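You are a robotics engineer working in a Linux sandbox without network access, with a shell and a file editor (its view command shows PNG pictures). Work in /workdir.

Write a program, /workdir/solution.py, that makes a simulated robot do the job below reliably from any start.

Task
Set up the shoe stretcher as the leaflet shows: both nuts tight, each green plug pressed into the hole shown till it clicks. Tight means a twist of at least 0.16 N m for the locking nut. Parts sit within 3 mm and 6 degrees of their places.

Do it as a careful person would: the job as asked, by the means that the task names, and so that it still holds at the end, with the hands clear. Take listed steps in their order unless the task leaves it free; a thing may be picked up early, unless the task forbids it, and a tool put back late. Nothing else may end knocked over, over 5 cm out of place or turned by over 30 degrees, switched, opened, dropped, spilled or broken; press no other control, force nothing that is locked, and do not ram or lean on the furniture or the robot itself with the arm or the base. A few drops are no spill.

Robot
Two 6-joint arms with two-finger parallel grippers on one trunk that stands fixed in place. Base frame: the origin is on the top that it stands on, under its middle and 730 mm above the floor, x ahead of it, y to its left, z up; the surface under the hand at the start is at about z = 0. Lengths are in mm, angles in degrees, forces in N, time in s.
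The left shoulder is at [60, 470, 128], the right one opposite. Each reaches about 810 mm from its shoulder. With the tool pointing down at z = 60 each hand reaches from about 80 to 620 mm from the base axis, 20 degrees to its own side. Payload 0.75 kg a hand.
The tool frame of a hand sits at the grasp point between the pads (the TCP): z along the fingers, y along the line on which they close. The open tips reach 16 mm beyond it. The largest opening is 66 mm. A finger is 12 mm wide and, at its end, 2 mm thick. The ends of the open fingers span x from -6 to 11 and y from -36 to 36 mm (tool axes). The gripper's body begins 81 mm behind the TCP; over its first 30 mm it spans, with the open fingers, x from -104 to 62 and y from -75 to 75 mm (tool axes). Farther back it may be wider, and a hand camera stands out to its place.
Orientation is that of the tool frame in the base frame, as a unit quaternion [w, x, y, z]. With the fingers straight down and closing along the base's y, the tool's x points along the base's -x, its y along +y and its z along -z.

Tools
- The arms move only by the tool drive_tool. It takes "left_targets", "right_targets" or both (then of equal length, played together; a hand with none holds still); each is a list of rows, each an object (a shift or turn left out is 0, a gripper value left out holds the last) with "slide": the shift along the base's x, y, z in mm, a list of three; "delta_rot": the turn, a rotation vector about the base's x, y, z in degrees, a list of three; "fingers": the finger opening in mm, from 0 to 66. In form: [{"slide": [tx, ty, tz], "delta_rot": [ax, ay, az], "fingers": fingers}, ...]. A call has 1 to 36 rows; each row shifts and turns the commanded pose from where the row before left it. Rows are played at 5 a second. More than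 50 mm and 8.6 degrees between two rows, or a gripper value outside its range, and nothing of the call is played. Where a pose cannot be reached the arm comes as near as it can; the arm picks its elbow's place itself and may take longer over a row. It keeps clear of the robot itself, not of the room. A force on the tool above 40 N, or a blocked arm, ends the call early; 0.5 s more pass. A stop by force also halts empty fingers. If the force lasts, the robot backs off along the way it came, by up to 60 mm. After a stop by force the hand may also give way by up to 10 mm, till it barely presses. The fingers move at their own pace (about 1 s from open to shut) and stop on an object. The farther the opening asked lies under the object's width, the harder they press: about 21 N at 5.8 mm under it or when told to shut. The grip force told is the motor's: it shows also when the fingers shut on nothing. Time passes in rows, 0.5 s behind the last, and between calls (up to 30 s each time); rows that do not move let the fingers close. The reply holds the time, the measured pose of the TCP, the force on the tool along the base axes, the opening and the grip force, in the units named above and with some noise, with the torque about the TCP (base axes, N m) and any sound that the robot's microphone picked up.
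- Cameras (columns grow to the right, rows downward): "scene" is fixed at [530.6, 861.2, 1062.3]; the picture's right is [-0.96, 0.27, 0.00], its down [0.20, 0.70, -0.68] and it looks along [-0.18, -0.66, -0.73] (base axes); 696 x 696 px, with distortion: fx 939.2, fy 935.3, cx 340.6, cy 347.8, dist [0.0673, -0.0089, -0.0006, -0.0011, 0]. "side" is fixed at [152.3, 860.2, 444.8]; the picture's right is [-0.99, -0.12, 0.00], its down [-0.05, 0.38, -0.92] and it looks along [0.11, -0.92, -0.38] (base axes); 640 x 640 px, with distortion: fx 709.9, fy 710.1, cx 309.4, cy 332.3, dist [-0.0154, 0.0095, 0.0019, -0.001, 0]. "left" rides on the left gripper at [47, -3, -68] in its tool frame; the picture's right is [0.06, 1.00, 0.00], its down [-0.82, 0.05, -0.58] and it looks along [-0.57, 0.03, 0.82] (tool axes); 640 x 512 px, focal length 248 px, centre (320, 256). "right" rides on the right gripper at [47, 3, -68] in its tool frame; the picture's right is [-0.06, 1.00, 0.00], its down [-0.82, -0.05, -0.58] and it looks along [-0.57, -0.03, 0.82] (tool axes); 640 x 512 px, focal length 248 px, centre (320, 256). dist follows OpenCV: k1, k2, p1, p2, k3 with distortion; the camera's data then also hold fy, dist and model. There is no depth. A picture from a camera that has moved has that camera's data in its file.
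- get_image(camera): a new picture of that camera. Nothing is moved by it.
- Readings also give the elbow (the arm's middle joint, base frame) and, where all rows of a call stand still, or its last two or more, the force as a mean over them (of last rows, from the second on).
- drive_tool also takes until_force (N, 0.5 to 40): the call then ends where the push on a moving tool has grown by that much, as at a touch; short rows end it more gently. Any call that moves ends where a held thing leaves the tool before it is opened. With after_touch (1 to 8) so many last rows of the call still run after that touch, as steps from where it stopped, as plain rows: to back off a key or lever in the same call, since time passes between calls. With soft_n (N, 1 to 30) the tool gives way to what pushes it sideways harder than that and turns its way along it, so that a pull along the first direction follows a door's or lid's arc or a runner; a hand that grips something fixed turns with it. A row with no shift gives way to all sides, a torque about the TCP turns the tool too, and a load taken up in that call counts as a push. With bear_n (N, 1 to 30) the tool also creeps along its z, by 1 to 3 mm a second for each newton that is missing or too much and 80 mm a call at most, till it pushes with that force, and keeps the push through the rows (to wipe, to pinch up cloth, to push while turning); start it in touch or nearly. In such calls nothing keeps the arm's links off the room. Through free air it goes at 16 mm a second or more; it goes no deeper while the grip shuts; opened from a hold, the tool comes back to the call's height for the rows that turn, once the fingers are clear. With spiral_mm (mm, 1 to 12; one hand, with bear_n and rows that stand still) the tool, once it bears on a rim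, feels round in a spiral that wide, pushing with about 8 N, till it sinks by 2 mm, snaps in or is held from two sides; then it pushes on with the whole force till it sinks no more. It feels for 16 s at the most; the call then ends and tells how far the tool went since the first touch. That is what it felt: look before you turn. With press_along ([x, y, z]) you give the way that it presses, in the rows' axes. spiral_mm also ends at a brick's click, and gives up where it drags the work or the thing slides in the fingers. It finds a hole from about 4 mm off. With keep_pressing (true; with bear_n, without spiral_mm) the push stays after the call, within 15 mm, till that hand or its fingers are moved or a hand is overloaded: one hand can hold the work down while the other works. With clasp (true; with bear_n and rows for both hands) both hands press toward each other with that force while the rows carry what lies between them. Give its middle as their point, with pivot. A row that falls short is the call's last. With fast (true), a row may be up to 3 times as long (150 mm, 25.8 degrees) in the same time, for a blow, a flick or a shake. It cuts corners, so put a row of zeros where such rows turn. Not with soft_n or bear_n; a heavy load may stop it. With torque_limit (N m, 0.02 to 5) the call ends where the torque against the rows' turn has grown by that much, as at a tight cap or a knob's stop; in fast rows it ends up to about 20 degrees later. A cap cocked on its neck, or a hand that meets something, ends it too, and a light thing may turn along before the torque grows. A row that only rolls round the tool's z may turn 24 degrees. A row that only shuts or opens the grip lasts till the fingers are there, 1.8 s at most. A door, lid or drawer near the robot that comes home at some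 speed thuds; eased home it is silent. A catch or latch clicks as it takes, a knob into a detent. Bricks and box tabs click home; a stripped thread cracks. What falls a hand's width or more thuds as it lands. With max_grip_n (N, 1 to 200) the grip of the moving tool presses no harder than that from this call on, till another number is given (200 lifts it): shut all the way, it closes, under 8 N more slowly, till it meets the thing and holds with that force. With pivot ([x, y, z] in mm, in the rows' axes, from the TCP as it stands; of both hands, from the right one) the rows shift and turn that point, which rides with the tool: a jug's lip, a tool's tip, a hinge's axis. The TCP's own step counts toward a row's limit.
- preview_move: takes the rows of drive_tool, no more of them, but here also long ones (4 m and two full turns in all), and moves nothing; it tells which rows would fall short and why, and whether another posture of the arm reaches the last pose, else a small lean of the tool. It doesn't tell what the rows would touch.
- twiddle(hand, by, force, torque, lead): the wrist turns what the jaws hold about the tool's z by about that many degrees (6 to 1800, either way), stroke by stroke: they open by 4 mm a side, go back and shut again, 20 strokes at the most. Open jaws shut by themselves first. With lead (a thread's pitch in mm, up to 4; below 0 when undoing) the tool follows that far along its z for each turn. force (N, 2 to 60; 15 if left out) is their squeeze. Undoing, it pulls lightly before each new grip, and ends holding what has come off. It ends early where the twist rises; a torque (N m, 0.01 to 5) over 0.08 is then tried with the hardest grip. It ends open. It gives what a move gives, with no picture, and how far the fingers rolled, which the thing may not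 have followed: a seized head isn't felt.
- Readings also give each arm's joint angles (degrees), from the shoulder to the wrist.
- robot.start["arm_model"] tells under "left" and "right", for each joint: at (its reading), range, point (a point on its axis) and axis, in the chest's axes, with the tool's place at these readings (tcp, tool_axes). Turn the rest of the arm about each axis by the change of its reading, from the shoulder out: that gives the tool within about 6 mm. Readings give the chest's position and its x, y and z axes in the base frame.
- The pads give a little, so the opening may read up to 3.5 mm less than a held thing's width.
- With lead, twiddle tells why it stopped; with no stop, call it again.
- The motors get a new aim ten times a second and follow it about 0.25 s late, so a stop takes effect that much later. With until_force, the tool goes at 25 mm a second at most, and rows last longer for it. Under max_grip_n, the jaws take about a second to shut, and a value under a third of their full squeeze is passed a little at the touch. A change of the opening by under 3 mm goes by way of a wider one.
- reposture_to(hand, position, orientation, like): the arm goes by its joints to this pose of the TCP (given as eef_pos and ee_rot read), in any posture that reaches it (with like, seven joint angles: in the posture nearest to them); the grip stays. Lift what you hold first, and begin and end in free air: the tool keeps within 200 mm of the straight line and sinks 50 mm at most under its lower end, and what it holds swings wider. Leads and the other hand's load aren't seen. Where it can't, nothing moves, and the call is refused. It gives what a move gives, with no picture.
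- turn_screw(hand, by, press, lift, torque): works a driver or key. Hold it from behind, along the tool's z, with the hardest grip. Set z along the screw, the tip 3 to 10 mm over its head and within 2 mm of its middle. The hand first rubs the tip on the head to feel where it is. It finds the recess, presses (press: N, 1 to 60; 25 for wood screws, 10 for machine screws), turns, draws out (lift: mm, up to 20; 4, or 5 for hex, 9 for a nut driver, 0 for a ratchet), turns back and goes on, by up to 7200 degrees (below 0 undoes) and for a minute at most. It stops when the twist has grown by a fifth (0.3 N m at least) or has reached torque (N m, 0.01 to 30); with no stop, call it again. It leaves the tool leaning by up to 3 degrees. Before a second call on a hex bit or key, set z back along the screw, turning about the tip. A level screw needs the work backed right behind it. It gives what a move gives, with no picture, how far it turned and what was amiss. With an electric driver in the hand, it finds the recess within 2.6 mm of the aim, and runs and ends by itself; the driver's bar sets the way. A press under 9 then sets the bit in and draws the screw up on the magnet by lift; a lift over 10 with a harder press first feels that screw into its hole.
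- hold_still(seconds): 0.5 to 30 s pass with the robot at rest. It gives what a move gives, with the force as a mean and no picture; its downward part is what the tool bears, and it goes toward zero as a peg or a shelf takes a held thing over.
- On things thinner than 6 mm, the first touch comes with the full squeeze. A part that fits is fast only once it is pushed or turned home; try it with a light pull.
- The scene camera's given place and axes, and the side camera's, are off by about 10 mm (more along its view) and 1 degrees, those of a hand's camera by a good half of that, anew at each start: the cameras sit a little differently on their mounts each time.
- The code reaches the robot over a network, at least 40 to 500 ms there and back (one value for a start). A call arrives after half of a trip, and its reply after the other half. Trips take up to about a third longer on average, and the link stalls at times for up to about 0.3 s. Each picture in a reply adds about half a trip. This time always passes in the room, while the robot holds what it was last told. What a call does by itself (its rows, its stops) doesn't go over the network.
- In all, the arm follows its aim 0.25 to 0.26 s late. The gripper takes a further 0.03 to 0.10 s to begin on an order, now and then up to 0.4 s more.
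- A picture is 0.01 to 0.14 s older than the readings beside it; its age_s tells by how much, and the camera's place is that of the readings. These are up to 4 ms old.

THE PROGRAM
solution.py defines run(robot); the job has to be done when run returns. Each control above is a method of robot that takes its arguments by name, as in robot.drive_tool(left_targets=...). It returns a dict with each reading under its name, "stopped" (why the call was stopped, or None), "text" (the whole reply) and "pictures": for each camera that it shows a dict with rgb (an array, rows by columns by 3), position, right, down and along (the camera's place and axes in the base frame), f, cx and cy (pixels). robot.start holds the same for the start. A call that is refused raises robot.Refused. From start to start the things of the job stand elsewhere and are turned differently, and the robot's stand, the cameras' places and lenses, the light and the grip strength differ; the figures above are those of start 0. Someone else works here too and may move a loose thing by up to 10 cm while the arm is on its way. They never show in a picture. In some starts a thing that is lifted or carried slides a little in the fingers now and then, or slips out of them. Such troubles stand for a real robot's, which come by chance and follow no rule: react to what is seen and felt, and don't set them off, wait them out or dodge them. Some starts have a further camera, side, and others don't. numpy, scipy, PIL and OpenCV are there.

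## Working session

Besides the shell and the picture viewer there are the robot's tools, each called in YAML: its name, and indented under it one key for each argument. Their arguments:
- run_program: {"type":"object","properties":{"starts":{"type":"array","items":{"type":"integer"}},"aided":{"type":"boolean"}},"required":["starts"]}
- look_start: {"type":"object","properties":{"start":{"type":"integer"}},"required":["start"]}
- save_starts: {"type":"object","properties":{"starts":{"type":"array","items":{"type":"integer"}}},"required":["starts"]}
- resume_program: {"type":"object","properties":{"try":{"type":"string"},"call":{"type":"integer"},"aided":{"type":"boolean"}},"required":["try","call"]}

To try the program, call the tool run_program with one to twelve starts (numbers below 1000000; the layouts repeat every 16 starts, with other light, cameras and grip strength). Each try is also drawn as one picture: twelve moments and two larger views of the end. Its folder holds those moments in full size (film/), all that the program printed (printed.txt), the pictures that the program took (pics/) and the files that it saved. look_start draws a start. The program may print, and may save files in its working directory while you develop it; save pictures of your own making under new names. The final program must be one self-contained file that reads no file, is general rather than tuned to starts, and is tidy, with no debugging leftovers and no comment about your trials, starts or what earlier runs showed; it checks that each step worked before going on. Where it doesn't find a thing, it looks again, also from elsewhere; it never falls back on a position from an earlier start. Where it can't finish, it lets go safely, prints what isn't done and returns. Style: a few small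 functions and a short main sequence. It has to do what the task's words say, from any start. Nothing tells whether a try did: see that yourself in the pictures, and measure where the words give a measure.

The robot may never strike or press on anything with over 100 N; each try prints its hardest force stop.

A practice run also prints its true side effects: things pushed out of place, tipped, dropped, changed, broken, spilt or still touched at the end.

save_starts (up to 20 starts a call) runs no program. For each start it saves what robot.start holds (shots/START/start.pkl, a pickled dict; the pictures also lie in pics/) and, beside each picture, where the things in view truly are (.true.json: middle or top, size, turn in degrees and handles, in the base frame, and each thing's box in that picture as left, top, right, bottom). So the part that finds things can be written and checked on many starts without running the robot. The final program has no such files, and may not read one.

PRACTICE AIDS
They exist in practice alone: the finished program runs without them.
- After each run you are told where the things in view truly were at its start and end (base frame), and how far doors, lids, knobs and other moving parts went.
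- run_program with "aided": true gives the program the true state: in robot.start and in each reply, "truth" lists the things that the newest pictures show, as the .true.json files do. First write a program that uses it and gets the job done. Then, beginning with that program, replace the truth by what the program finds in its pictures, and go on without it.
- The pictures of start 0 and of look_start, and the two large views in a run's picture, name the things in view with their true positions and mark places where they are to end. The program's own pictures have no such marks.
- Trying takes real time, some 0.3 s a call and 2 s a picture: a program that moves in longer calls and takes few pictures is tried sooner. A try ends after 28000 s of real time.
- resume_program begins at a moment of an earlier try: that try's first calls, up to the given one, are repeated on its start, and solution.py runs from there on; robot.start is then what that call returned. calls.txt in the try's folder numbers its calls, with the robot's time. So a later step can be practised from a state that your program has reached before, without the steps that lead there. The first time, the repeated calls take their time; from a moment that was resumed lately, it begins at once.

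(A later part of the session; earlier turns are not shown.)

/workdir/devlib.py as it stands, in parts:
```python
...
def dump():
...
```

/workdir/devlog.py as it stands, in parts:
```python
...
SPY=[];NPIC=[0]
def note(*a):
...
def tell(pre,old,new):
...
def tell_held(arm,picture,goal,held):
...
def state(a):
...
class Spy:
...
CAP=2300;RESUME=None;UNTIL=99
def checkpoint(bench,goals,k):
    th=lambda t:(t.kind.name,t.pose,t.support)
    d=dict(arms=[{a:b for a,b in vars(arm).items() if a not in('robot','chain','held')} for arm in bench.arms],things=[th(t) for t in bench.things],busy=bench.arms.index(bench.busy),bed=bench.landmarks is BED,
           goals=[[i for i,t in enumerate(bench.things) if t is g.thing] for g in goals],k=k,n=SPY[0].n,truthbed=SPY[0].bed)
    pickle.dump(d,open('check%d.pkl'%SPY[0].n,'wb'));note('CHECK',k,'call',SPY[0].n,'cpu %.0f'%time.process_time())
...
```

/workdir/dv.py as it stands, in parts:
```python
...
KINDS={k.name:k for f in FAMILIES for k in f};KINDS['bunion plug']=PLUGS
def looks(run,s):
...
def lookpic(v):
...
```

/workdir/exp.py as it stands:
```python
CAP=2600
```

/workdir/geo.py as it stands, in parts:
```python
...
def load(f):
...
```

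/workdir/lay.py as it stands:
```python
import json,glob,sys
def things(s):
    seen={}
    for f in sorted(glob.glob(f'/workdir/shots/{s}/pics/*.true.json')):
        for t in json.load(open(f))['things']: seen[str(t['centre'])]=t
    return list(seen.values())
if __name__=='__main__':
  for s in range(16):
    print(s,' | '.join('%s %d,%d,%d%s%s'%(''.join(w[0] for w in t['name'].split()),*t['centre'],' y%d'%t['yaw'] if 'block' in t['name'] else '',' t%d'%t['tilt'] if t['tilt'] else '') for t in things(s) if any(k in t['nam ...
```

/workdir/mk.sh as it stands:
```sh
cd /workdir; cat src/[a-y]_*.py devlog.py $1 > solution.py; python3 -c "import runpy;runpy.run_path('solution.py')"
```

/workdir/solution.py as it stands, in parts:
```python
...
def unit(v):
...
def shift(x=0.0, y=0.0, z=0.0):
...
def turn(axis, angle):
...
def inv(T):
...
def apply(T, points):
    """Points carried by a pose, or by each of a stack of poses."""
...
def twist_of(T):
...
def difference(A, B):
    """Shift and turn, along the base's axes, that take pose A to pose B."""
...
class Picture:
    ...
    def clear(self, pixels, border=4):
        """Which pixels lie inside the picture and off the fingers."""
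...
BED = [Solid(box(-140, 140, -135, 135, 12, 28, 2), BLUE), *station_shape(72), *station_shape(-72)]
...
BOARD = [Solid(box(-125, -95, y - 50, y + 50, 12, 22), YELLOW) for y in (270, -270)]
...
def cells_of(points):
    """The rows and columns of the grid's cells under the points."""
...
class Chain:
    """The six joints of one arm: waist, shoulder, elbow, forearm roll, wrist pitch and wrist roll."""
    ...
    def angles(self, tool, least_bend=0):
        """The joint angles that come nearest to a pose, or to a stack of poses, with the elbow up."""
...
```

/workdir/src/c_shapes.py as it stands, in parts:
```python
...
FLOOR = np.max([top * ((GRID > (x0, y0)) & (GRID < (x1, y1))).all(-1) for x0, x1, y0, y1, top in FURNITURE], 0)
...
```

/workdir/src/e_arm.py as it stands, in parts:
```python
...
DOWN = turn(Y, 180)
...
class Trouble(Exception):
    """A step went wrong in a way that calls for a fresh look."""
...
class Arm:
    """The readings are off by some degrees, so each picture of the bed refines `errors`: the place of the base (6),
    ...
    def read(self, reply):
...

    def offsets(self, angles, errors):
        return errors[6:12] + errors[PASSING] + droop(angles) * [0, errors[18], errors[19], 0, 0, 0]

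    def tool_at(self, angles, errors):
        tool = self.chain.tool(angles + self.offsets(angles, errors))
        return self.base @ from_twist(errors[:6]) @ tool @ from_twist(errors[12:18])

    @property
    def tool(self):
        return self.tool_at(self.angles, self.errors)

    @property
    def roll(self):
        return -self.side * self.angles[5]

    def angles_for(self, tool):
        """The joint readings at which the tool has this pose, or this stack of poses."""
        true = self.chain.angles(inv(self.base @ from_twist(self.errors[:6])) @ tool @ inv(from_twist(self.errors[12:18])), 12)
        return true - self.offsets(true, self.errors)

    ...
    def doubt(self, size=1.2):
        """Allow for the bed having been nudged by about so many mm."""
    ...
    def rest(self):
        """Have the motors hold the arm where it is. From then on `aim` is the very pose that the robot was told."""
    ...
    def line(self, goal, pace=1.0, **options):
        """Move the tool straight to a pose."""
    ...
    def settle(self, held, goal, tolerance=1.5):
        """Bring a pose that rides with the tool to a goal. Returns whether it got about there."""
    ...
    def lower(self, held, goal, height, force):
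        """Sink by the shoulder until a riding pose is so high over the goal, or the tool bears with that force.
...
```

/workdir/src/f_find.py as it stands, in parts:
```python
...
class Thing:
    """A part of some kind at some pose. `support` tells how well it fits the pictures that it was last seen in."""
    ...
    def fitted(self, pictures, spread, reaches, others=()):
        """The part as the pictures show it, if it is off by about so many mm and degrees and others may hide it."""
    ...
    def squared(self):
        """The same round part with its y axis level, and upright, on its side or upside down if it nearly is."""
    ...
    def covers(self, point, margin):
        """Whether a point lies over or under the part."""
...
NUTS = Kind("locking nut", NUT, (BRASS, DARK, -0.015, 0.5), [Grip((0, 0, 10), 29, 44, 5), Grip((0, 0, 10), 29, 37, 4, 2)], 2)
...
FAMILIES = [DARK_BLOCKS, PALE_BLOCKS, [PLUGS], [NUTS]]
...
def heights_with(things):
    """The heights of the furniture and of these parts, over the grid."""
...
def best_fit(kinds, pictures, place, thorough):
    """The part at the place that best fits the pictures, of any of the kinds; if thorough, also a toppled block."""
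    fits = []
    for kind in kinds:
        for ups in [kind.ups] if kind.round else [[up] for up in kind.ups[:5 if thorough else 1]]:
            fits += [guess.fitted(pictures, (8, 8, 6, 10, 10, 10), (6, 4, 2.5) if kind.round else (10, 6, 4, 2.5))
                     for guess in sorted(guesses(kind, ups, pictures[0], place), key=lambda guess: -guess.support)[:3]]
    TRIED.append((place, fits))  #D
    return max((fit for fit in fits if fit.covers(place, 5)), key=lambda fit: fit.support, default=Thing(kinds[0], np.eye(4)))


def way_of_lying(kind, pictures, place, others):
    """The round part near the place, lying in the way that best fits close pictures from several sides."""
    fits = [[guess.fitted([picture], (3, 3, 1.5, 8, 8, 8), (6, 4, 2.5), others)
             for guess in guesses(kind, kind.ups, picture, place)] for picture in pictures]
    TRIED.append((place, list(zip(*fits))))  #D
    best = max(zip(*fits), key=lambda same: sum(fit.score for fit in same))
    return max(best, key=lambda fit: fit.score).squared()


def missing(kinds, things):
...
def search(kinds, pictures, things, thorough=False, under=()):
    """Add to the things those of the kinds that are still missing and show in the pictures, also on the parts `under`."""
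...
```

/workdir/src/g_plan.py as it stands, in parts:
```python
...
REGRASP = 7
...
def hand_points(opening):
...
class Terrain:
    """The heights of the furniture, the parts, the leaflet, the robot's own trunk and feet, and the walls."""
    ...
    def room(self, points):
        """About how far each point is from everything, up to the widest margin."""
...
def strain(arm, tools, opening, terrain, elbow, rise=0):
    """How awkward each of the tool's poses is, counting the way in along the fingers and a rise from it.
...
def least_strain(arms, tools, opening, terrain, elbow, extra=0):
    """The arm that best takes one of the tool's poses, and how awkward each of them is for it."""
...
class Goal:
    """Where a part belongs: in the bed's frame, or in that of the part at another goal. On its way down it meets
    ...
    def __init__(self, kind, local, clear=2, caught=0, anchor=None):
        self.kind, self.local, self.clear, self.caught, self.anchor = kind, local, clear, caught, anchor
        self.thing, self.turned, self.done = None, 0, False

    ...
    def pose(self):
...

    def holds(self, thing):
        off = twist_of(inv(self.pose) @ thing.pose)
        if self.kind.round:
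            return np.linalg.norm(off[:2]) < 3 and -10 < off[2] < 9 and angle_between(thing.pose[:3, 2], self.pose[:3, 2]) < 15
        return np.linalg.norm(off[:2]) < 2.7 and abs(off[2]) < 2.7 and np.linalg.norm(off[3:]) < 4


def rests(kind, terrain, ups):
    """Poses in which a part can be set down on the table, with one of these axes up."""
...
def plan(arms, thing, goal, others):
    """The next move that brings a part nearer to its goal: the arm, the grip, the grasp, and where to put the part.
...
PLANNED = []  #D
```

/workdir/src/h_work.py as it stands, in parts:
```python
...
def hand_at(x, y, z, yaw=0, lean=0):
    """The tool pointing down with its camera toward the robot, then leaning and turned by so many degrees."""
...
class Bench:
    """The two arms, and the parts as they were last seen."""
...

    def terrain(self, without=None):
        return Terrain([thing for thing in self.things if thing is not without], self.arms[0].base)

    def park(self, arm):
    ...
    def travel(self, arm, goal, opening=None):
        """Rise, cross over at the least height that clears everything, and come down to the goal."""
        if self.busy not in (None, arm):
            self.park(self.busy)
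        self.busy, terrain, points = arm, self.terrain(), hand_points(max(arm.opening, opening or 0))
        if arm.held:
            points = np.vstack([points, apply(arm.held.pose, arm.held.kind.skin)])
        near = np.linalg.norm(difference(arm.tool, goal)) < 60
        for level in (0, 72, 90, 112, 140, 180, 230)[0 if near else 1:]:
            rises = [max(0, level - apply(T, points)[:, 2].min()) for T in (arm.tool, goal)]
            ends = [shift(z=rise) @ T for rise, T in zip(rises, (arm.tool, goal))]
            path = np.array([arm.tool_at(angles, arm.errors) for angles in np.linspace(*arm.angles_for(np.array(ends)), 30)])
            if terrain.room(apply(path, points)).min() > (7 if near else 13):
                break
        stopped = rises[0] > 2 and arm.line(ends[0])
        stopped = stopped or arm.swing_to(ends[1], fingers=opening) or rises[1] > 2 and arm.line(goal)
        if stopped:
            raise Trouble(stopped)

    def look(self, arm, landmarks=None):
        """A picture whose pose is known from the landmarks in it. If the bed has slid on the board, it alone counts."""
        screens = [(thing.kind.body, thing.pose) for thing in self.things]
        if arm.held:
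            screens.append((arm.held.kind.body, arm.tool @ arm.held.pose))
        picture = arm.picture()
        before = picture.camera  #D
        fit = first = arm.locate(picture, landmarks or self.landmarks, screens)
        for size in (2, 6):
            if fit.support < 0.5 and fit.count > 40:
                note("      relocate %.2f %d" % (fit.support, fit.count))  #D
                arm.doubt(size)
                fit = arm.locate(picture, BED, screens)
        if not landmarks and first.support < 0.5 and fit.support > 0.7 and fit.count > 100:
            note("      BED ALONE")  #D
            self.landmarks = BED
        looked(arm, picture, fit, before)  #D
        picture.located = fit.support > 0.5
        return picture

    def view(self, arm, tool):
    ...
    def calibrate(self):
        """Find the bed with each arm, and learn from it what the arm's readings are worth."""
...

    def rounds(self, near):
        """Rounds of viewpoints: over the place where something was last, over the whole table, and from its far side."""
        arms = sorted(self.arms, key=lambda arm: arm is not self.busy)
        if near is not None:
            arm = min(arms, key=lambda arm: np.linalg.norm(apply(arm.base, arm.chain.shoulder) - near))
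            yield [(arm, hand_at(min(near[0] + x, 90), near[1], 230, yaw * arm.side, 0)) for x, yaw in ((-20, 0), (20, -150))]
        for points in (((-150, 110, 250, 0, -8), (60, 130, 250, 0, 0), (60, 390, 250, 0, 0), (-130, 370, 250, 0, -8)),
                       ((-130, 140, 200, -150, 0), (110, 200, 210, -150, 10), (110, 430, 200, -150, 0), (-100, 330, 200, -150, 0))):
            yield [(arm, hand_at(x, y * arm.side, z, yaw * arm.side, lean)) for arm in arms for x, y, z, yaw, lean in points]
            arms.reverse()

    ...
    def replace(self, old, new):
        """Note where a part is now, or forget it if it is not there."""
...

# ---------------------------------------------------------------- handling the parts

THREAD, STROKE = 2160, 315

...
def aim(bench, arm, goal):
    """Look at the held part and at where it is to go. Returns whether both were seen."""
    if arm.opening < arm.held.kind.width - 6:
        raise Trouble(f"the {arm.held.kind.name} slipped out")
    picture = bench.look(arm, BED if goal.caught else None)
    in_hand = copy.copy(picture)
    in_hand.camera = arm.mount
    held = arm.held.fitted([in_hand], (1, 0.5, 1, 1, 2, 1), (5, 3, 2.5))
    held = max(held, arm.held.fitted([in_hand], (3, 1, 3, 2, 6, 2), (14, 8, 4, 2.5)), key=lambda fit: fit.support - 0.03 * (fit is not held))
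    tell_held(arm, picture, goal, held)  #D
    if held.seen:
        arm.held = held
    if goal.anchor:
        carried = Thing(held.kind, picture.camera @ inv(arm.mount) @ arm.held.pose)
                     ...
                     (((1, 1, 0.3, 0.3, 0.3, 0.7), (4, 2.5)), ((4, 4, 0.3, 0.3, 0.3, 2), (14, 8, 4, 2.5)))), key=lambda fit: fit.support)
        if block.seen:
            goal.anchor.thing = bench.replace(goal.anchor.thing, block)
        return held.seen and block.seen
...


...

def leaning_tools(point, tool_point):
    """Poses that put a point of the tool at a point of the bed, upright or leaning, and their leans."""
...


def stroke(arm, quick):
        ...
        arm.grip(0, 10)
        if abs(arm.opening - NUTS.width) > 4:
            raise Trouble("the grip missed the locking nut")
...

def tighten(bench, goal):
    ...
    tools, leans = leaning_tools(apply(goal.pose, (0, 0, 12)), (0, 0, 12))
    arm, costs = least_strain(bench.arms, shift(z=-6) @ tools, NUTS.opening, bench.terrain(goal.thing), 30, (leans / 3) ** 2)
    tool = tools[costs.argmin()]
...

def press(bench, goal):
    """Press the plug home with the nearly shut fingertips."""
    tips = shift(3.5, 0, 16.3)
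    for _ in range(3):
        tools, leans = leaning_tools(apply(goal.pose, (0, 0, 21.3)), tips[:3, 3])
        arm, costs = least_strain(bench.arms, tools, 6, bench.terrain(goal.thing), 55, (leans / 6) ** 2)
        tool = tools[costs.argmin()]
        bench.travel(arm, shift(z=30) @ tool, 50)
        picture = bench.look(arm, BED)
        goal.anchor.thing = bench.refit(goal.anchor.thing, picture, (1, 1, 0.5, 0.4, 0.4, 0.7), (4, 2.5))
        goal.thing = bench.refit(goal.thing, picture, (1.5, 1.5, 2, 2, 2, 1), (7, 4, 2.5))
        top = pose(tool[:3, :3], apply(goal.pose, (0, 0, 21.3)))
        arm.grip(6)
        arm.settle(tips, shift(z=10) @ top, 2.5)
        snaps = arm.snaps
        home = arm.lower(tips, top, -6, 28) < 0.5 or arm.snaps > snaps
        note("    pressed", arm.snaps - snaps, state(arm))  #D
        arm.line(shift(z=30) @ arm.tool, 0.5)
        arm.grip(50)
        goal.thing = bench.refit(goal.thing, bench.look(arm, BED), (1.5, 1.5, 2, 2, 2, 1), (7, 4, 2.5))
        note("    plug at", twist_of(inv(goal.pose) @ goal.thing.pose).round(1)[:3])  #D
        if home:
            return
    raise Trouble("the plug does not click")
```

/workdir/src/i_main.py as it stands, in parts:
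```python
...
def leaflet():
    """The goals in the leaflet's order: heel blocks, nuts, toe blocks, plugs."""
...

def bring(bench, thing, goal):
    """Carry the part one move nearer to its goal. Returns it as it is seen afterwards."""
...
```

```bash
cd /workdir && python3 - <<'EOF'
s=open('src/h_work.py').read()
def sub(a,b):
    global s
    assert s.count(a)==1,(a,s.count(a))
    s=s.replace(a,b)
def block(a,b,new):
    global s
    i=s.index(a);j=s.index(b,i) if b else len(s)
    s=s[:i]+new+s[j:]
sub('''    def terrain(self, without=None):
        return Terrain([thing for thing in self.things if thing is not without], self.arms[0].base)
''','''    def others(self, thing):
        return [other for other in self.things if other is not thing]

    def terrain(self, without=None):
        return Terrain(self.others(without), self.arms[0].base)
''')
sub('''        self.busy, terrain, points = arm, self.terrain(), hand_points(max(arm.opening, opening or 0))
''','''        self.busy, arm.wanted = arm, goal
        terrain, points = self.terrain(), hand_points(max(arm.opening, opening or 0))
''')
sub("if fit.support < 0.5 and fit.count > 40:","if fit.support < 0.5 and fit.count > 100:")
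block("    def rounds(self, near):","\n\n# ---------------------------------------------------------------- handling",'''    def rounds(self, lost):
        """Rounds of viewpoints: over the place of a lost part, over the whole table, and from its far side."""
        arms = sorted(self.arms, key=lambda arm: arm is not self.busy)
        if lost:
            x, y = np.clip(lost.middle[:2], (-150, -410), (90, 410))
            arm = min(arms, key=lambda arm: abs(apply(arm.base, arm.chain.shoulder)[1] - y))
            yield [(arm, hand_at(x + ahead, y, 230, yaw * arm.side)) for ahead, yaw in ((-20, 0), (20, -150))]
        for points in (((-150, 110, 250, 0, -8), (60, 130, 250, 0, 0), (60, 390, 250, 0, 0), (-130, 370, 250, 0, -8)),
                       ((-130, 140, 200, -150, 0), (110, 200, 210, -150, 10), (110, 430, 200, -150, 0), (-100, 330, 200, -150, 0))):
            yield [(arm, hand_at(x, y * arm.side, z, yaw * arm.side, lean)) for arm in arms for x, y, z, yaw, lean in points]
            arms.reverse()

    def survey(self):
        """Look from more and more places, till all the parts are known."""
        pictures, lost, self.lost = [], self.lost, None
        for number, viewpoints in enumerate(self.rounds(lost)):
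            for arm, tool in viewpoints:
                with contextlib.suppress(Trouble):
                    pictures.append(self.view(arm, tool))
            if lost and pictures and not number:
                again = lost.fitted(pictures, (3, 3, 3, 4, 4, 4), (10, 6, 4, 2.5), self.things)
                self.things += [again] * bool(again.support > 0.85)
            thorough = bool(lost or number)
            for kinds in FAMILIES:
                if missing(kinds, self.things):
                    search(kinds, pictures, self.things, thorough)
                if missing(kinds, self.things) and thorough and kinds[0].round:
                    search(kinds, pictures, self.things, under=[thing for thing in self.things if not thing.kind.round])
            note("  survey", number, [(t.kind.name, *t.middle.round().tolist(), int(t.tilt), round(float(t.support), 2)) for t in self.things if not lost or t.kind is lost.kind])  #D
            if not any(missing(kinds, self.things) for kinds in FAMILIES):
                break

    def update(self, thing, found):
        """Note where a part is now, or forget it if it is not there."""
        tell("   ", thing, found)  #D
        if not found.seen:
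            self.things, self.lost = self.others(thing), thing
            raise Trouble(f"the {thing.kind.name} is not where it was")
        vars(thing).update(vars(found))

    def refit(self, thing, pictures, spread, reaches):
        self.update(thing, thing.fitted(pictures, spread, reaches, self.others(thing)))

    def close_views(self, thing, count):
        """Close pictures of a part, from sides that are free and far apart."""
        terrain, ways = self.terrain(thing), list(itertools.product(range(0, 360, 20), (40, 25), (-10, 0, 10, 20)))
        tools = np.array([shift(*thing.middle) @ turn(Z, yaw) @ turn(Y, -slant) @ shift(z=160 + thing.kind.size / 4)
                          @ turn(Y, slant - lean) @ DOWN @ shift(-47, 0, 68) for yaw, slant, lean in ways])
        sights = thing.middle + np.linspace(0.12, 0.8, 12)[:, None] * (apply(tools, [(47, 0, -68)]) - thing.middle)
        extra = 20 * (terrain.room(sights).min(1) < 3) + [(40 - slant) / 4 for _, slant, _ in ways]
        arm, costs = least_strain(self.arms, shift(z=-15) @ tools, 66, terrain, 35, extra)
        yaws, chosen = np.radians([yaw for yaw, _, _ in ways]), []
        while len(chosen) < count and np.isfinite(costs.min()):
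            chosen.append(costs.argmin())
            costs = costs + 30 * np.maximum(np.cos(yaws - yaws[chosen[-1]]) + 0.3, 0) ** 2
        if not chosen:
            raise Trouble(f"the {thing.kind.name} is out of reach")
        chosen.sort(key=lambda k: arm.angles_for(tools[k])[5] * -np.sign(arm.angles[5]))
        return [self.view(arm, tools[k]) for k in chosen]

    def inspect(self, thing):
        """Look closely at a part from several sides, to tell how it lies."""
        if not thing.kind.round:
            return self.refit(thing, self.close_views(thing, 2), (4, 4, 4, 4, 4, 4), (12, 7, 4, 2.5))
        ground = heights_with([other for other in self.things if not other.kind.round])[cells_of(thing.middle)]
        place = np.r_[thing.middle[:2], min(ground, thing.middle[2] - 5)]
        self.update(thing, way_of_lying(thing.kind, self.close_views(thing, 3), place, self.others(thing)))
''')
block("THREAD, STROKE =","def leaning_tools",'''THREAD, STROKE, NUT_GRIP = 2160, 315, NUTS.grips[0]
PECKS = [(0, 0), (0, 0), (1.4, 0), (-1.4, 0), (0, 1.4), (0, -1.4), (1, 1), (-1, -1), (1, -1), (-1, 1)]


def pick(bench, thing, arm, grip, grasp):
    """Grip the part and lift it a little."""
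    kind = thing.kind
    bench.travel(arm, thing.pose @ grasp @ shift(z=-45), grip.opening)
    arm.doubt()
    for back in (15, 0):
        before = thing.pose
        bench.refit(thing, [bench.look(arm)], (4, 4, 1, 1.5, 1.5, 4), (12, 7, 4, 2.5))
        if np.linalg.norm(difference(before, thing.pose)) > 10:
            raise Trouble(f"the {kind.name} has moved")
        arm.settle(np.eye(4), thing.pose @ grasp @ shift(z=-back), 1.2 + back / 5)
    note("    at", difference(thing.pose @ grasp, arm.tool).round(1))  #D
    arm.grip(0)
    note("    shut", difference(thing.pose @ grasp, arm.tool).round(1), state(arm))  #D
    if not -4.5 < arm.opening - grip.width < 2.5:
        arm.grip(grip.opening)
        raise Trouble(f"the grip missed the {kind.name}")
    bench.things.remove(thing)
    for each in bench.arms:
        each.clicked = False
    held = inv(arm.tool) @ thing.pose
    arm.held = Thing(kind, shift(y=-apply(held, grip.point)[1]) @ held)
    if arm.line(shift(z=25) @ arm.tool, 0.5):
        raise Trouble(f"the {kind.name} does not come along")


def aim(bench, arm, goal):
    """Look at the held part and at where it is to go. Returns whether both were seen."""
    if not arm.holding:
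        raise Trouble(f"the {arm.held.kind.name} slipped out")
    picture = bench.look(arm, BED if goal.caught else None)
    in_hand = copy.copy(picture)
    in_hand.camera = arm.mount
    held = arm.held.fitted([in_hand], (1, 0.5, 1, 1, 2, 1), (5, 3, 2.5))
    slid = arm.held.fitted([in_hand], (3, 1, 3, 2, 6, 2), (14, 8, 4, 2.5))
    held = slid if slid.support > held.support + 0.03 else held
    tell_held(arm, picture, goal, held)  #D
    if held.seen:
        arm.held = held
    if goal.anchor:
        carried = Thing(held.kind, picture.camera @ inv(arm.mount) @ arm.held.pose)
        block = max((goal.anchor.thing.fitted([picture], spread, reaches, [carried]) for spread, reaches in
                     (((1, 1, 0.3, 0.3, 0.3, 0.7), (4, 2.5)), ((4, 4, 0.3, 0.3, 0.3, 2), (14, 8, 4, 2.5)))), key=lambda fit: fit.support)
        if block.seen or arm.mishaps:
            bench.update(goal.anchor.thing, block)
        return held.seen and block.seen
    return held.seen and picture.located or not goal.caught


def seat(bench, arm, goal):
    """Lower the held part until the goal has caught it; where it meets an edge, lift it and aim again."""
    bench.travel(arm, shift(z=goal.clear + 20) @ goal.pose @ inv(arm.held.pose))
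    arm.doubt()
    doubts = 0
    for offset in PECKS:
        seen, gap = aim(bench, arm, goal), np.inf
        if arm.settle(arm.held.pose, shift(z=goal.clear + 7) @ goal.pose, 2.5) and (aim(bench, arm, goal) or seen):
            gap = arm.lower(arm.held.pose, shift(*offset) @ goal.pose, goal.caught, 12)
            note("    peck", offset, "gap %.1f" % gap, state(arm))  #D
            if gap < goal.caught + 1.5 or not goal.caught:
                if goal.caught and not goal.kind.round:
                    arm.line(goal.pose @ inv(arm.held.pose), 0.25)
                    note("    down", difference(goal.pose, arm.tool @ arm.held.pose).round(1), state(arm))  #D
                return
        doubts += gap > goal.clear + 4
        arm.line(shift(z=goal.clear + 16 - (arm.tool @ arm.held.pose - goal.pose)[2, 3]) @ arm.tool, 0.4)
        if doubts > 1:
            break
    raise Trouble(f"the {goal.kind.name} does not go in")


def release(bench, arm, goal):
    """Let go, draw back, and see where the part has come to rest."""
    thing, arm.held = Thing(goal.kind, goal.pose), None
    bench.things.append(thing)
    arm.grip(arm.opening + 9)
    arm.line(arm.tool @ shift(z=-40), 0.5)
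    arm.grip(66)
    bench.refit(thing, [bench.look(arm, BED if goal.caught else None)], (2, 2, 3, 2, 2, 3), (12, 7, 4, 2.5))
    return thing


def recover(bench):
    """Bring the busy arm clear, and set down whatever it still holds."""
    arm = bench.busy
    if arm.held:
        arm.grip(0)
    if arm.held and arm.holding:
        kind, terrain = arm.held.kind, bench.terrain()
        places = np.array(rests(kind, terrain, kind.ups[:3]))
        costs = strain(arm, places @ inv(arm.held.pose), arm.opening + 12, terrain, 45) + REGRASP * (1 - places[:, 2, 2])
        goal = Goal(kind, places[costs.argmin()])
        seat(bench, arm, goal)
        release(bench, arm, goal)
        return
    if arm.held:
        bench.lost, arm.held = Thing(arm.held.kind, arm.tool @ arm.held.pose), None
    if arm.tool[2, 3] < 150:
        arm.line(arm.tool @ shift(z=-40), 0.5)


''')
s=s.replace("NUTS.width","NUT_GRIP.width").replace("NUTS.opening","NUT_GRIP.opening")
block("def press(bench, goal):",None,'''def press(bench, goal):
    """Press the plug all the way home with the nearly shut fingertips; it clicks on the way."""
    tips = shift(3.5, 0, 16.3)
    for again in range(3):
        tools, leans = leaning_tools(apply(goal.pose, (0, 0, 21.3)), tips[:3, 3])
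        arm, costs = least_strain(bench.arms, tools, 6, bench.terrain(goal.thing), 55, (leans / 6) ** 2)
        tool = tools[costs.argmin()]
        bench.travel(arm, shift(z=30) @ tool, 50)
        check(bench, goal, [bench.look(arm, BED)])
        top = pose(tool[:3, :3], apply(goal.pose, (0, 0, 21.3)))
        arm.grip(6)
        arm.settle(tips, shift(z=10) @ top, 2.5)
        gap = arm.lower(tips, top, -8, 25)
        note("    pressed", [a.clicked for a in bench.arms], "gap %.1f" % gap)  #D
        arm.line(shift(z=30) @ arm.tool, 0.5)
        arm.grip(50)
        check(bench, goal, [bench.look(arm, BED)])
        if any(each.clicked for each in bench.arms) or again and gap < 0.5:
            return
    raise Trouble("the plug does not click")


def check(bench, goal, pictures):
    """See that a plug stands in its hole, and where its block is."""
    bench.refit(goal.anchor.thing, pictures, (1, 1, 0.5, 0.4, 0.4, 0.7), (4, 2.5))
    bench.refit(goal.thing, pictures, (1.5, 1.5, 2, 2, 2, 1), (7, 4, 2.5))
    note("    plug at", twist_of(inv(goal.pose) @ goal.thing.pose).round(1)[:3])  #D
    if not goal.holds(goal.thing):
        raise Trouble("the plug is not in its hole")
''')
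open('src/h_work.py','w').write(s)
s=open('src/e_arm.py').read()
sub('''    def angles_for(self, tool):''','''    @property
    def holding(self):
        return self.opening > 3

    def angles_for(self, tool):''')
open('src/e_arm.py','w').write(s)
s=open('src/g_plan.py').read()
sub("self.thing, self.turned, self.done = None, 0, False","self.thing, self.turned, self.tries, self.done = None, 0, 0, False")
sub('''    def holds(self, thing):''','''    def near(self, thing):
        return np.linalg.norm(thing.middle - apply(self.pose, self.kind.middle)) < 30

    def holds(self, thing):''')
open('src/g_plan.py','w').write(s)
s=open('src/f_find.py').read()
sub('''    return max((fit for fit in fits if fit.covers(place, 5)), key=lambda fit: fit.support, default=Thing(kinds[0], np.eye(4)))''',
'''    return max((fit for fit in fits if fit.covers(place, 5)), default=Thing(kinds[0], np.eye(4)),
               key=lambda fit: fit.support - 0.06 * (fit.tilt > 30 and not fit.kind.round))''')
open('src/f_find.py','w').write(s)
s=open('src/i_main.py').read()
block("def bring(",None,'''def bring(bench, thing, goal, loose):
    """Carry the part one move nearer to its goal; where there is no other way, the fingers may brush loose neighbours.
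    Returns the part as it is seen afterwards."""
    for brush in (0, 3, 6):
        others = [Thing(other.kind, shift(*brush * unit((other.middle - thing.middle)[:2])) @ other.pose) if other in loose else other
                  for other in bench.others(thing)]
        if move := plan(bench.arms, thing, goal, others):
            arm, grip, grasp, target = move
            note("  move t%.0f" % SPY[0].t, goal.kind.name, arm.name, np.round(PLANNED, 1), thing.middle.round(), "->", target.pose[:3, 3].round(), "tilt %.0f" % thing.tilt)  #D
            pick(bench, thing, arm, grip, grasp)
            goal.turned = 0
            seat(bench, arm, target)
            return release(bench, arm, target)
    bench.inspect(thing)
    raise Trouble(f"the {thing.kind.name} cannot be gripped")


def advance(bench, goal, goals):
    """Take the next step toward a goal: find its part, carry it one move nearer, and make it fast once it is there."""
    goal.thing, goal.done = None, False
    loose = [thing for thing in bench.things if all(thing is not other.thing for other in goals)]
    parts = [thing for thing in loose if thing.kind is goal.kind]
    if bench.lost or not parts:
        return bench.survey()
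    thing = max(parts, key=lambda part: (goal.near(part), part.middle[1] * goal.pose[1, 3]))
    if not goal.holds(thing) and (goal.kind.round or goal.near(thing) or thing.tilt > 30):
        bench.inspect(thing)
    if not goal.holds(thing):
        thing = bring(bench, thing, goal, loose)
    if goal.holds(thing):
        goal.thing = thing
        if goal.kind.round:
            (tighten if goal.kind is NUTS else press)(bench, goal)
        goal.done = True
        note("GOAL", goal.kind.name, "t%.0f" % SPY[0].t)  #D
        for arm in bench.arms:
            arm.mishaps.clear()


def still_open(bench, goals):
    """The goals from the first one on that is not met."""
    return list(itertools.dropwhile(lambda goal: goal.done and goal.thing in bench.things and goal.holds(goal.thing), goals))


def achieve(bench, goals):
    """Work through the goals in their order. After any trouble the hand lets go and draws back before it goes on."""
    trouble = None
    while remaining := still_open(bench, goals):
        remaining[0].tries += 1
        if remaining[0].tries > 15:
            raise trouble or Trouble(f"the {remaining[0].kind.name} is not found or does not stay")
        try:
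            if trouble:
                recover(bench)
            trouble = None
            checkpoint(bench, goals)  #D
            advance(bench, remaining[0], goals)
        except Trouble as new:
            note("  TROUBLE", new)  #D
            trouble = new
            bench.busy.mishaps.append(bench.busy.wanted)


def review(bench, goals):
    """Look once more at each plug and its block."""
    note("REVIEW t%.0f" % SPY[0].t)  #D
    for goal in goals[::-1]:
        if goal.anchor:
            with contextlib.suppress(Trouble):
                check(bench, goal, bench.close_views(goal.thing, 1))


def stand_clear(bench):
    """Let go safely of whatever is held, and take the hand away."""
    for step in (recover, recover, lambda bench: bench.park(bench.busy)) if bench.busy else ():
        with contextlib.suppress(Trouble):
            step(bench)


def run(robot):
    robot = Spy(robot)  #D
    if RESUME and robot.start["time_s"] > 1:  #D
        return dev_resume(robot)  #D
    bench, goals = Bench(robot), leaflet()
    try:
        bench.calibrate()
        bench.survey()
        achieve(bench, goals)
        review(bench, goals)
        achieve(bench, goals)
    except Trouble as trouble:
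        print("Giving up:", trouble)
    stand_clear(bench)
    remaining = [goal.kind.name for goal in still_open(bench, goals)]
    print("Not done: " + ", ".join(remaining) if remaining else "The shoe stretcher is set up.")
    note("END t%.0f cpu %.0f" % (SPY[0].t, time.process_time()), remaining)  #D
''')
open('src/i_main.py','w').write(s)
s=open('devlog.py').read()
block("def checkpoint(",None,'''def checkpoint(bench,goals):
    th=lambda t:(t.kind.name,t.pose,t.support)
    d=dict(arms=[{a:b for a,b in vars(arm).items() if a not in('robot','chain','held')} for arm in bench.arms],things=[th(t) for t in bench.things],busy=bench.arms.index(bench.busy),bed=bench.landmarks is BED,lost=bench.lost and th(bench.lost),
           goals=[[i for i,t in enumerate(bench.things) if t is g.thing] for g in goals],state=[(g.done,g.turned) for g in goals],n=SPY[0].n,truthbed=SPY[0].bed)
    pickle.dump(d,open('check%d.pkl'%SPY[0].n,'wb'));note('CHECK call',SPY[0].n,'cpu %.0f'%time.process_time())
def dev_resume(robot):
    d=pickle.load(open(RESUME,'rb'));K={k.name:k for f in FAMILIES for k in f};bench=Bench.__new__(Bench);bench.arms=[];robot.n=d['n'];robot.bed=d['truthbed']
    for a in d['arms']:
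        arm=Arm.__new__(Arm);vars(arm).update(a,robot=robot,chain=Chain(a['side']),held=None);bench.arms.append(arm)
    mk=lambda n,T,s:Thing(K[n],T,s)
    bench.things=[mk(*t) for t in d['things']];bench.busy=bench.arms[d['busy']];bench.lost=d['lost'] and mk(*d['lost']);bench.landmarks=BED if d['bed'] else BED+BOARD;goals=leaflet()
    for g,i,st in zip(goals,d['goals'],d['state']): g.thing=bench.things[i[0]] if i else None;g.done,g.turned=st
    dev_work(bench,goals)
def dev_work(bench,goals):
    achieve(bench,goals[:UNTIL]);review(bench,goals[:UNTIL]);achieve(bench,goals[:UNTIL]);stand_clear(bench)
''')
open('devlog.py','w').write(s)
EOF
sh mk.sh exp.py && python3 -m pyflakes solution.py 2>/dev/null | head; cat mock.py | head -60
```

```text
"""kinematic stub: catches crashes and row limits"""
import pickle,runpy,sys,os,json,glob,numpy as np
g=runpy.run_path('/workdir/solution.py');globals().update({k:v for k,v in g.items() if not k.startswith('__')})
s=int(sys.argv[1])
class R:
    start=pickle.load(open(f'/workdir/shots/{s%16}/start.pkl','rb'))
    class Refused(Exception): pass
    def __init__(m):
        seen={}
        for f in sorted(glob.glob(f'/workdir/shots/{s%16}/pics/*.true.json')):
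            d=json.load(open(f))
            for t in (d if isinstance(d,list) else d['things']): seen[str(t['centre'])]=t
        m.start['truth']=list(seen.values());m.T={};m.t=0;m.o={'left':66,'right':66};m.M={};m.n=0;m.q={}
        for h in m.o:
            q=m.start[h+'_ee_rot'];m.T[h]=pose(Rotation.from_quat([*q[1:],q[0]]).as_matrix(),m.start[h+'_eef_pos']);m.M[h]=inv(m.T[h])@camera_pose(m.start['pictures'][h])
            c=Chain(1 if h=='left' else -1);q=c.angles(m.T[h]);m.T[h]=c.tool(q-droop(q));m.q[h]=q
    def now(m,h):
        c=Chain(1 if h=='left' else -1);q=c.angles(m.T[h]);q=q+droop(q);m.q[h]=np.clip(m.q[h],q-FRICTION*1.1,q+FRICTION*1.1);return c.tool(m.q[h])
    def reply(m):
        r=dict(m.start,stopped=None,text='',time_s=m.t)
        for h in m.T:
            T=m.now(h);q=Rotation.from_matrix(T[:3,:3]).as_quat();r[h+'_eef_pos']=T[:3,3];r[h+'_ee_rot']=[q[3],*q[:3]];r[h+'_opening']=m.o[h]
        return r
    def drive_tool(m,**k):
        for h in m.T:
            rows=k.get(h+'_targets',[]);assert len(rows)<=36
            for r in rows:
                assert np.linalg.norm(r['slide'])<50 and np.linalg.norm(r['delta_rot'])<8.6,r
                m.T[h]=moved(m.T[h],np.r_[r['slide'],r['delta_rot']]);m.o[h]=r.get('fingers',m.o[h]);m.t+=.2;m.now(h)
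        m.t+=.7;return m.reply()
    def hold_still(m,seconds): return m.reply()
    def twiddle(m,**k): return m.reply()
    def get_image(m,camera):
        m.n+=1;C=m.now(camera)@m.M[camera] if camera in m.M else np.eye(4)
        return dict(pictures={camera:dict(rgb=np.zeros((512,640,3),'u1'),f=247.7,cx=320,cy=256,position=C[:3,3],right=C[:3,0],down=C[:3,1],along=C[:3,2])},truth=m.start['truth'])
d=f'/workdir/tmp/mock_start{s}';os.makedirs(d,exist_ok=True);os.chdir(d)
if os.path.exists('log.txt'): os.remove('log.txt')
r=R();g['run'](r);print('time',r.t,'pics',r.n)
```

```bash
cd /workdir && cat > ed.py <<'EOF'
class F:
    def __init__(m,f): m.f=f;m.s=open(f).read()
    def sub(m,a,b):
        assert m.s.count(a)==1,(m.f,a,m.s.count(a));m.s=m.s.replace(a,b);open(m.f,'w').write(m.s);return m
    def block(m,a,b,new):
        i=m.s.index(a);j=m.s.index(b,i) if b else len(m.s);m.s=m.s[:i]+new+m.s[j:];open(m.f,'w').write(m.s);return m
EOF
python3 - <<'EOF'
from ed import F
F('src/h_work.py').sub("if block.seen or arm.mishaps:","if block.seen:")
F('src/f_find.py').sub('''    return max(best, key=lambda fit: fit.score).squared()
''','''    lying = max(best, key=lambda fit: fit.score)
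    between = Thing(kind, shift(*np.mean([fit.middle for fit in best], 0) - lying.middle) @ lying.pose)
    sunk = between.fitted(pictures, (4, 4, 8, 3, 3, 3), (14, 8, 4, 2.5), others)
    note("      sunk %.2f %.2f" % (lying.support, sunk.support), (sunk.middle - lying.middle).round(1))  #D
    return (sunk if sunk.seen and abs(sunk.middle - lying.middle)[2] > 4.5 else lying).squared()
''').sub('''that best fits close pictures from several sides."""''','''that best fits close pictures from several sides.
    It rests on the place, unless the pictures together show it clearly higher or lower."""''')
F('src/i_main.py').block('''    trouble = None
    while remaining''','''

def review''','''    troubled = False
    while remaining := still_open(bench, goals):
        goal = remaining[0]
        goal.tries += 1
        if goal.tries > 24:
            raise Trouble(f"the {goal.kind.name} cannot be fitted")
        try:
            if troubled:
                recover(bench)
                troubled = False
                if goal.anchor:
                    bench.inspect(goal.anchor.thing)
            else:
                checkpoint(bench, goals)  #D
                advance(bench, goal, goals)
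        except Trouble as trouble:
            note("  TROUBLE", trouble)  #D
            troubled = True
            bench.busy.mishaps.append(bench.busy.wanted)
''')
EOF
sh mk.sh exp.py; python3 lay.py | tr '|' '\n' | grep "bp" | awk -F'[ ,]+' '{print $5,$6}' | sort | uniq -c
cat > t43.py <<'EOF'
# way_of_lying on recorded close views: does the joint fit ever override wrongly?
from dv import *
import dv
dv.note=lambda *a: out.append(a)
for s in (48,50,53):
    L=looks(21,s);txt=open(f'runs/021_start{s}/log.txt').read().split('\n')
    import re
    for l,nx in zip(txt,txt[1:]+['']):
        m=re.match(r'    #(\d+) (plug|locking nut) sup (\S+) at \[([^]]*)\] t(\d+)',l)
        if m and nx.startswith('  move'):
            n=int(m[1]);k=KINDS[m[2]];P=[lookpic(v) for v in L[n-3:n]];at=np.array(m[4].split(),float);out=[]
            T=[apply(inv(L[n-1]['bed']),t['centre']) for t in L[n-1]['truth'] if k.name in t['name']];c=min(T,key=lambda c:np.linalg.norm(c-at))
            th=way_of_lying(k,P,np.r_[c[:2],FLOOR[cells_of(c)]],[])
            print(s,n,k.name,'t',th.tilt.round(),(apply(th.pose,(0,0,8 if k is NUTS else 11))-c).round(1),*out[0])
EOF
python3 t43.py
```

```text
      3 10 t90
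     30 11 
      2 11 t180
      1 12 t139
     24 23 
      1 23 t180
      1 26 
      1 27 t2
      1 9 t46
48 27 locking nut t 90.0 [ 0.1 -0.4 -0.3]       sunk 0.78 0.76 [ 0.2  0.2 -0.7]
48 37 locking nut t 90.0 [0.5 0.7 0.1]       sunk 0.76 0.68 [-0.   0.2 -0.1]
48 45 locking nut t 0.0 [ 0.3  0.9 -0.6]       sunk 0.78 0.66 [ 0.  -0.6  0.5]
48 63 locking nut t 0.0 [ 0.3  0.  -0.6]       sunk 0.73 0.68 [ 0.1 -0.1  0.1]
48 101 plug t 0.0 [-0.8 -0.1 -0.8]       sunk 1.04 1.01 [ 0.9 -0.7  1.2]
48 109 plug t 0.0 [-1.  -1.2 -0.5]       sunk 1.05 1.01 [ 1.  -0.1  0.9]
48 127 plug t 180.0 [ 0.1 -1.9 -0.8]       sunk 0.92 0.78 [-0.6  1.1 -1. ]
48 135 plug t 90.0 [ 0.4 -0.6 -1.6]       sunk 1.00 0.74 [-0.   0.6  1. ]
48 143 plug t 0.0 [-0.1 -0.9 -1. ]       sunk 1.04 0.98 [0.9 0.1 1.3]
48 153 plug t 0.0 [ 1.2  0.4 -1.1]       sunk 1.03 0.97 [-1.2  0.4  1.5]
48 163 plug t 0.0 [ 0.   0.8 -0.6]       sunk 1.04 1.02 [ 0.6 -0.6  0.9]
50 27 locking nut t 0.0 [ 0.2 -0.3 -0.4]       sunk 0.82 0.77 [0.2 0.1 0. ]
50 45 locking nut t 0.0 [ 0.2  0.4 -0.3]       sunk 0.81 0.76 [-0.1 -0.2 -0.2]
50 83 plug t 0.0 [-0.1 -1.2 -0.5]       sunk 1.05 1.04 [0.1 0.8 1.1]
50 93 plug t 0.0 [ 0.  -1.1 -0.4]       sunk 1.05 1.04 [-0.1  0.8  0.9]
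50 103 plug t 0.0 [-0.4  0.5 -0.4]       sunk 1.05 1.04 [ 0.8 -0.3  1. ]
50 113 plug t 0.0 [ 0.1 -0.4  0.1]       sunk 1.05 1.02 [-0.2  0.5  1.4]
53 27 locking nut t 52.0 [ 1.  -1.6 -0.5]       sunk 0.79 0.64 [-0.7  0.4 -0.2]
53 35 locking nut t 0.0 [ 0.  -3.1 -0.1]       sunk 0.79 0.65 [-0.5  1.4 -1.4]
53 53 locking nut t 0.0 [-0.8  1.3 -0.8]       sunk 0.79 0.70 [ 0.7 -0.7  0.4]
53 91 plug t 180.0 [-0.4 -1.9 -1. ]       sunk 0.90 0.72 [ 0.1  0.9 -0.5]
53 98 plug t 180.0 [-0.6 -1.8 -0.4]       sunk 0.90 0.75 [ 0.2  1.2 -1.4]
53 101 plug t 180.0 [-0.6 -2.4 -0.6]       sunk 0.92 0.76 [ 0.1  1.3 -1.4]
53 108 plug t 180.0 [-0.2 -1.4 -0.4]       sunk 0.87 0.73 [ 0.   0.9 -1.2]
53 111 plug t 180.0 [-0.5 -2.4 -0.8]       sunk 0.91 0.76 [-0.   1.5 -1.6]
53 114 plug t 180.0 [-0.3 -2.7 -0.5]       sunk 0.92 0.76 [-0.1  1.6 -1.7]
```

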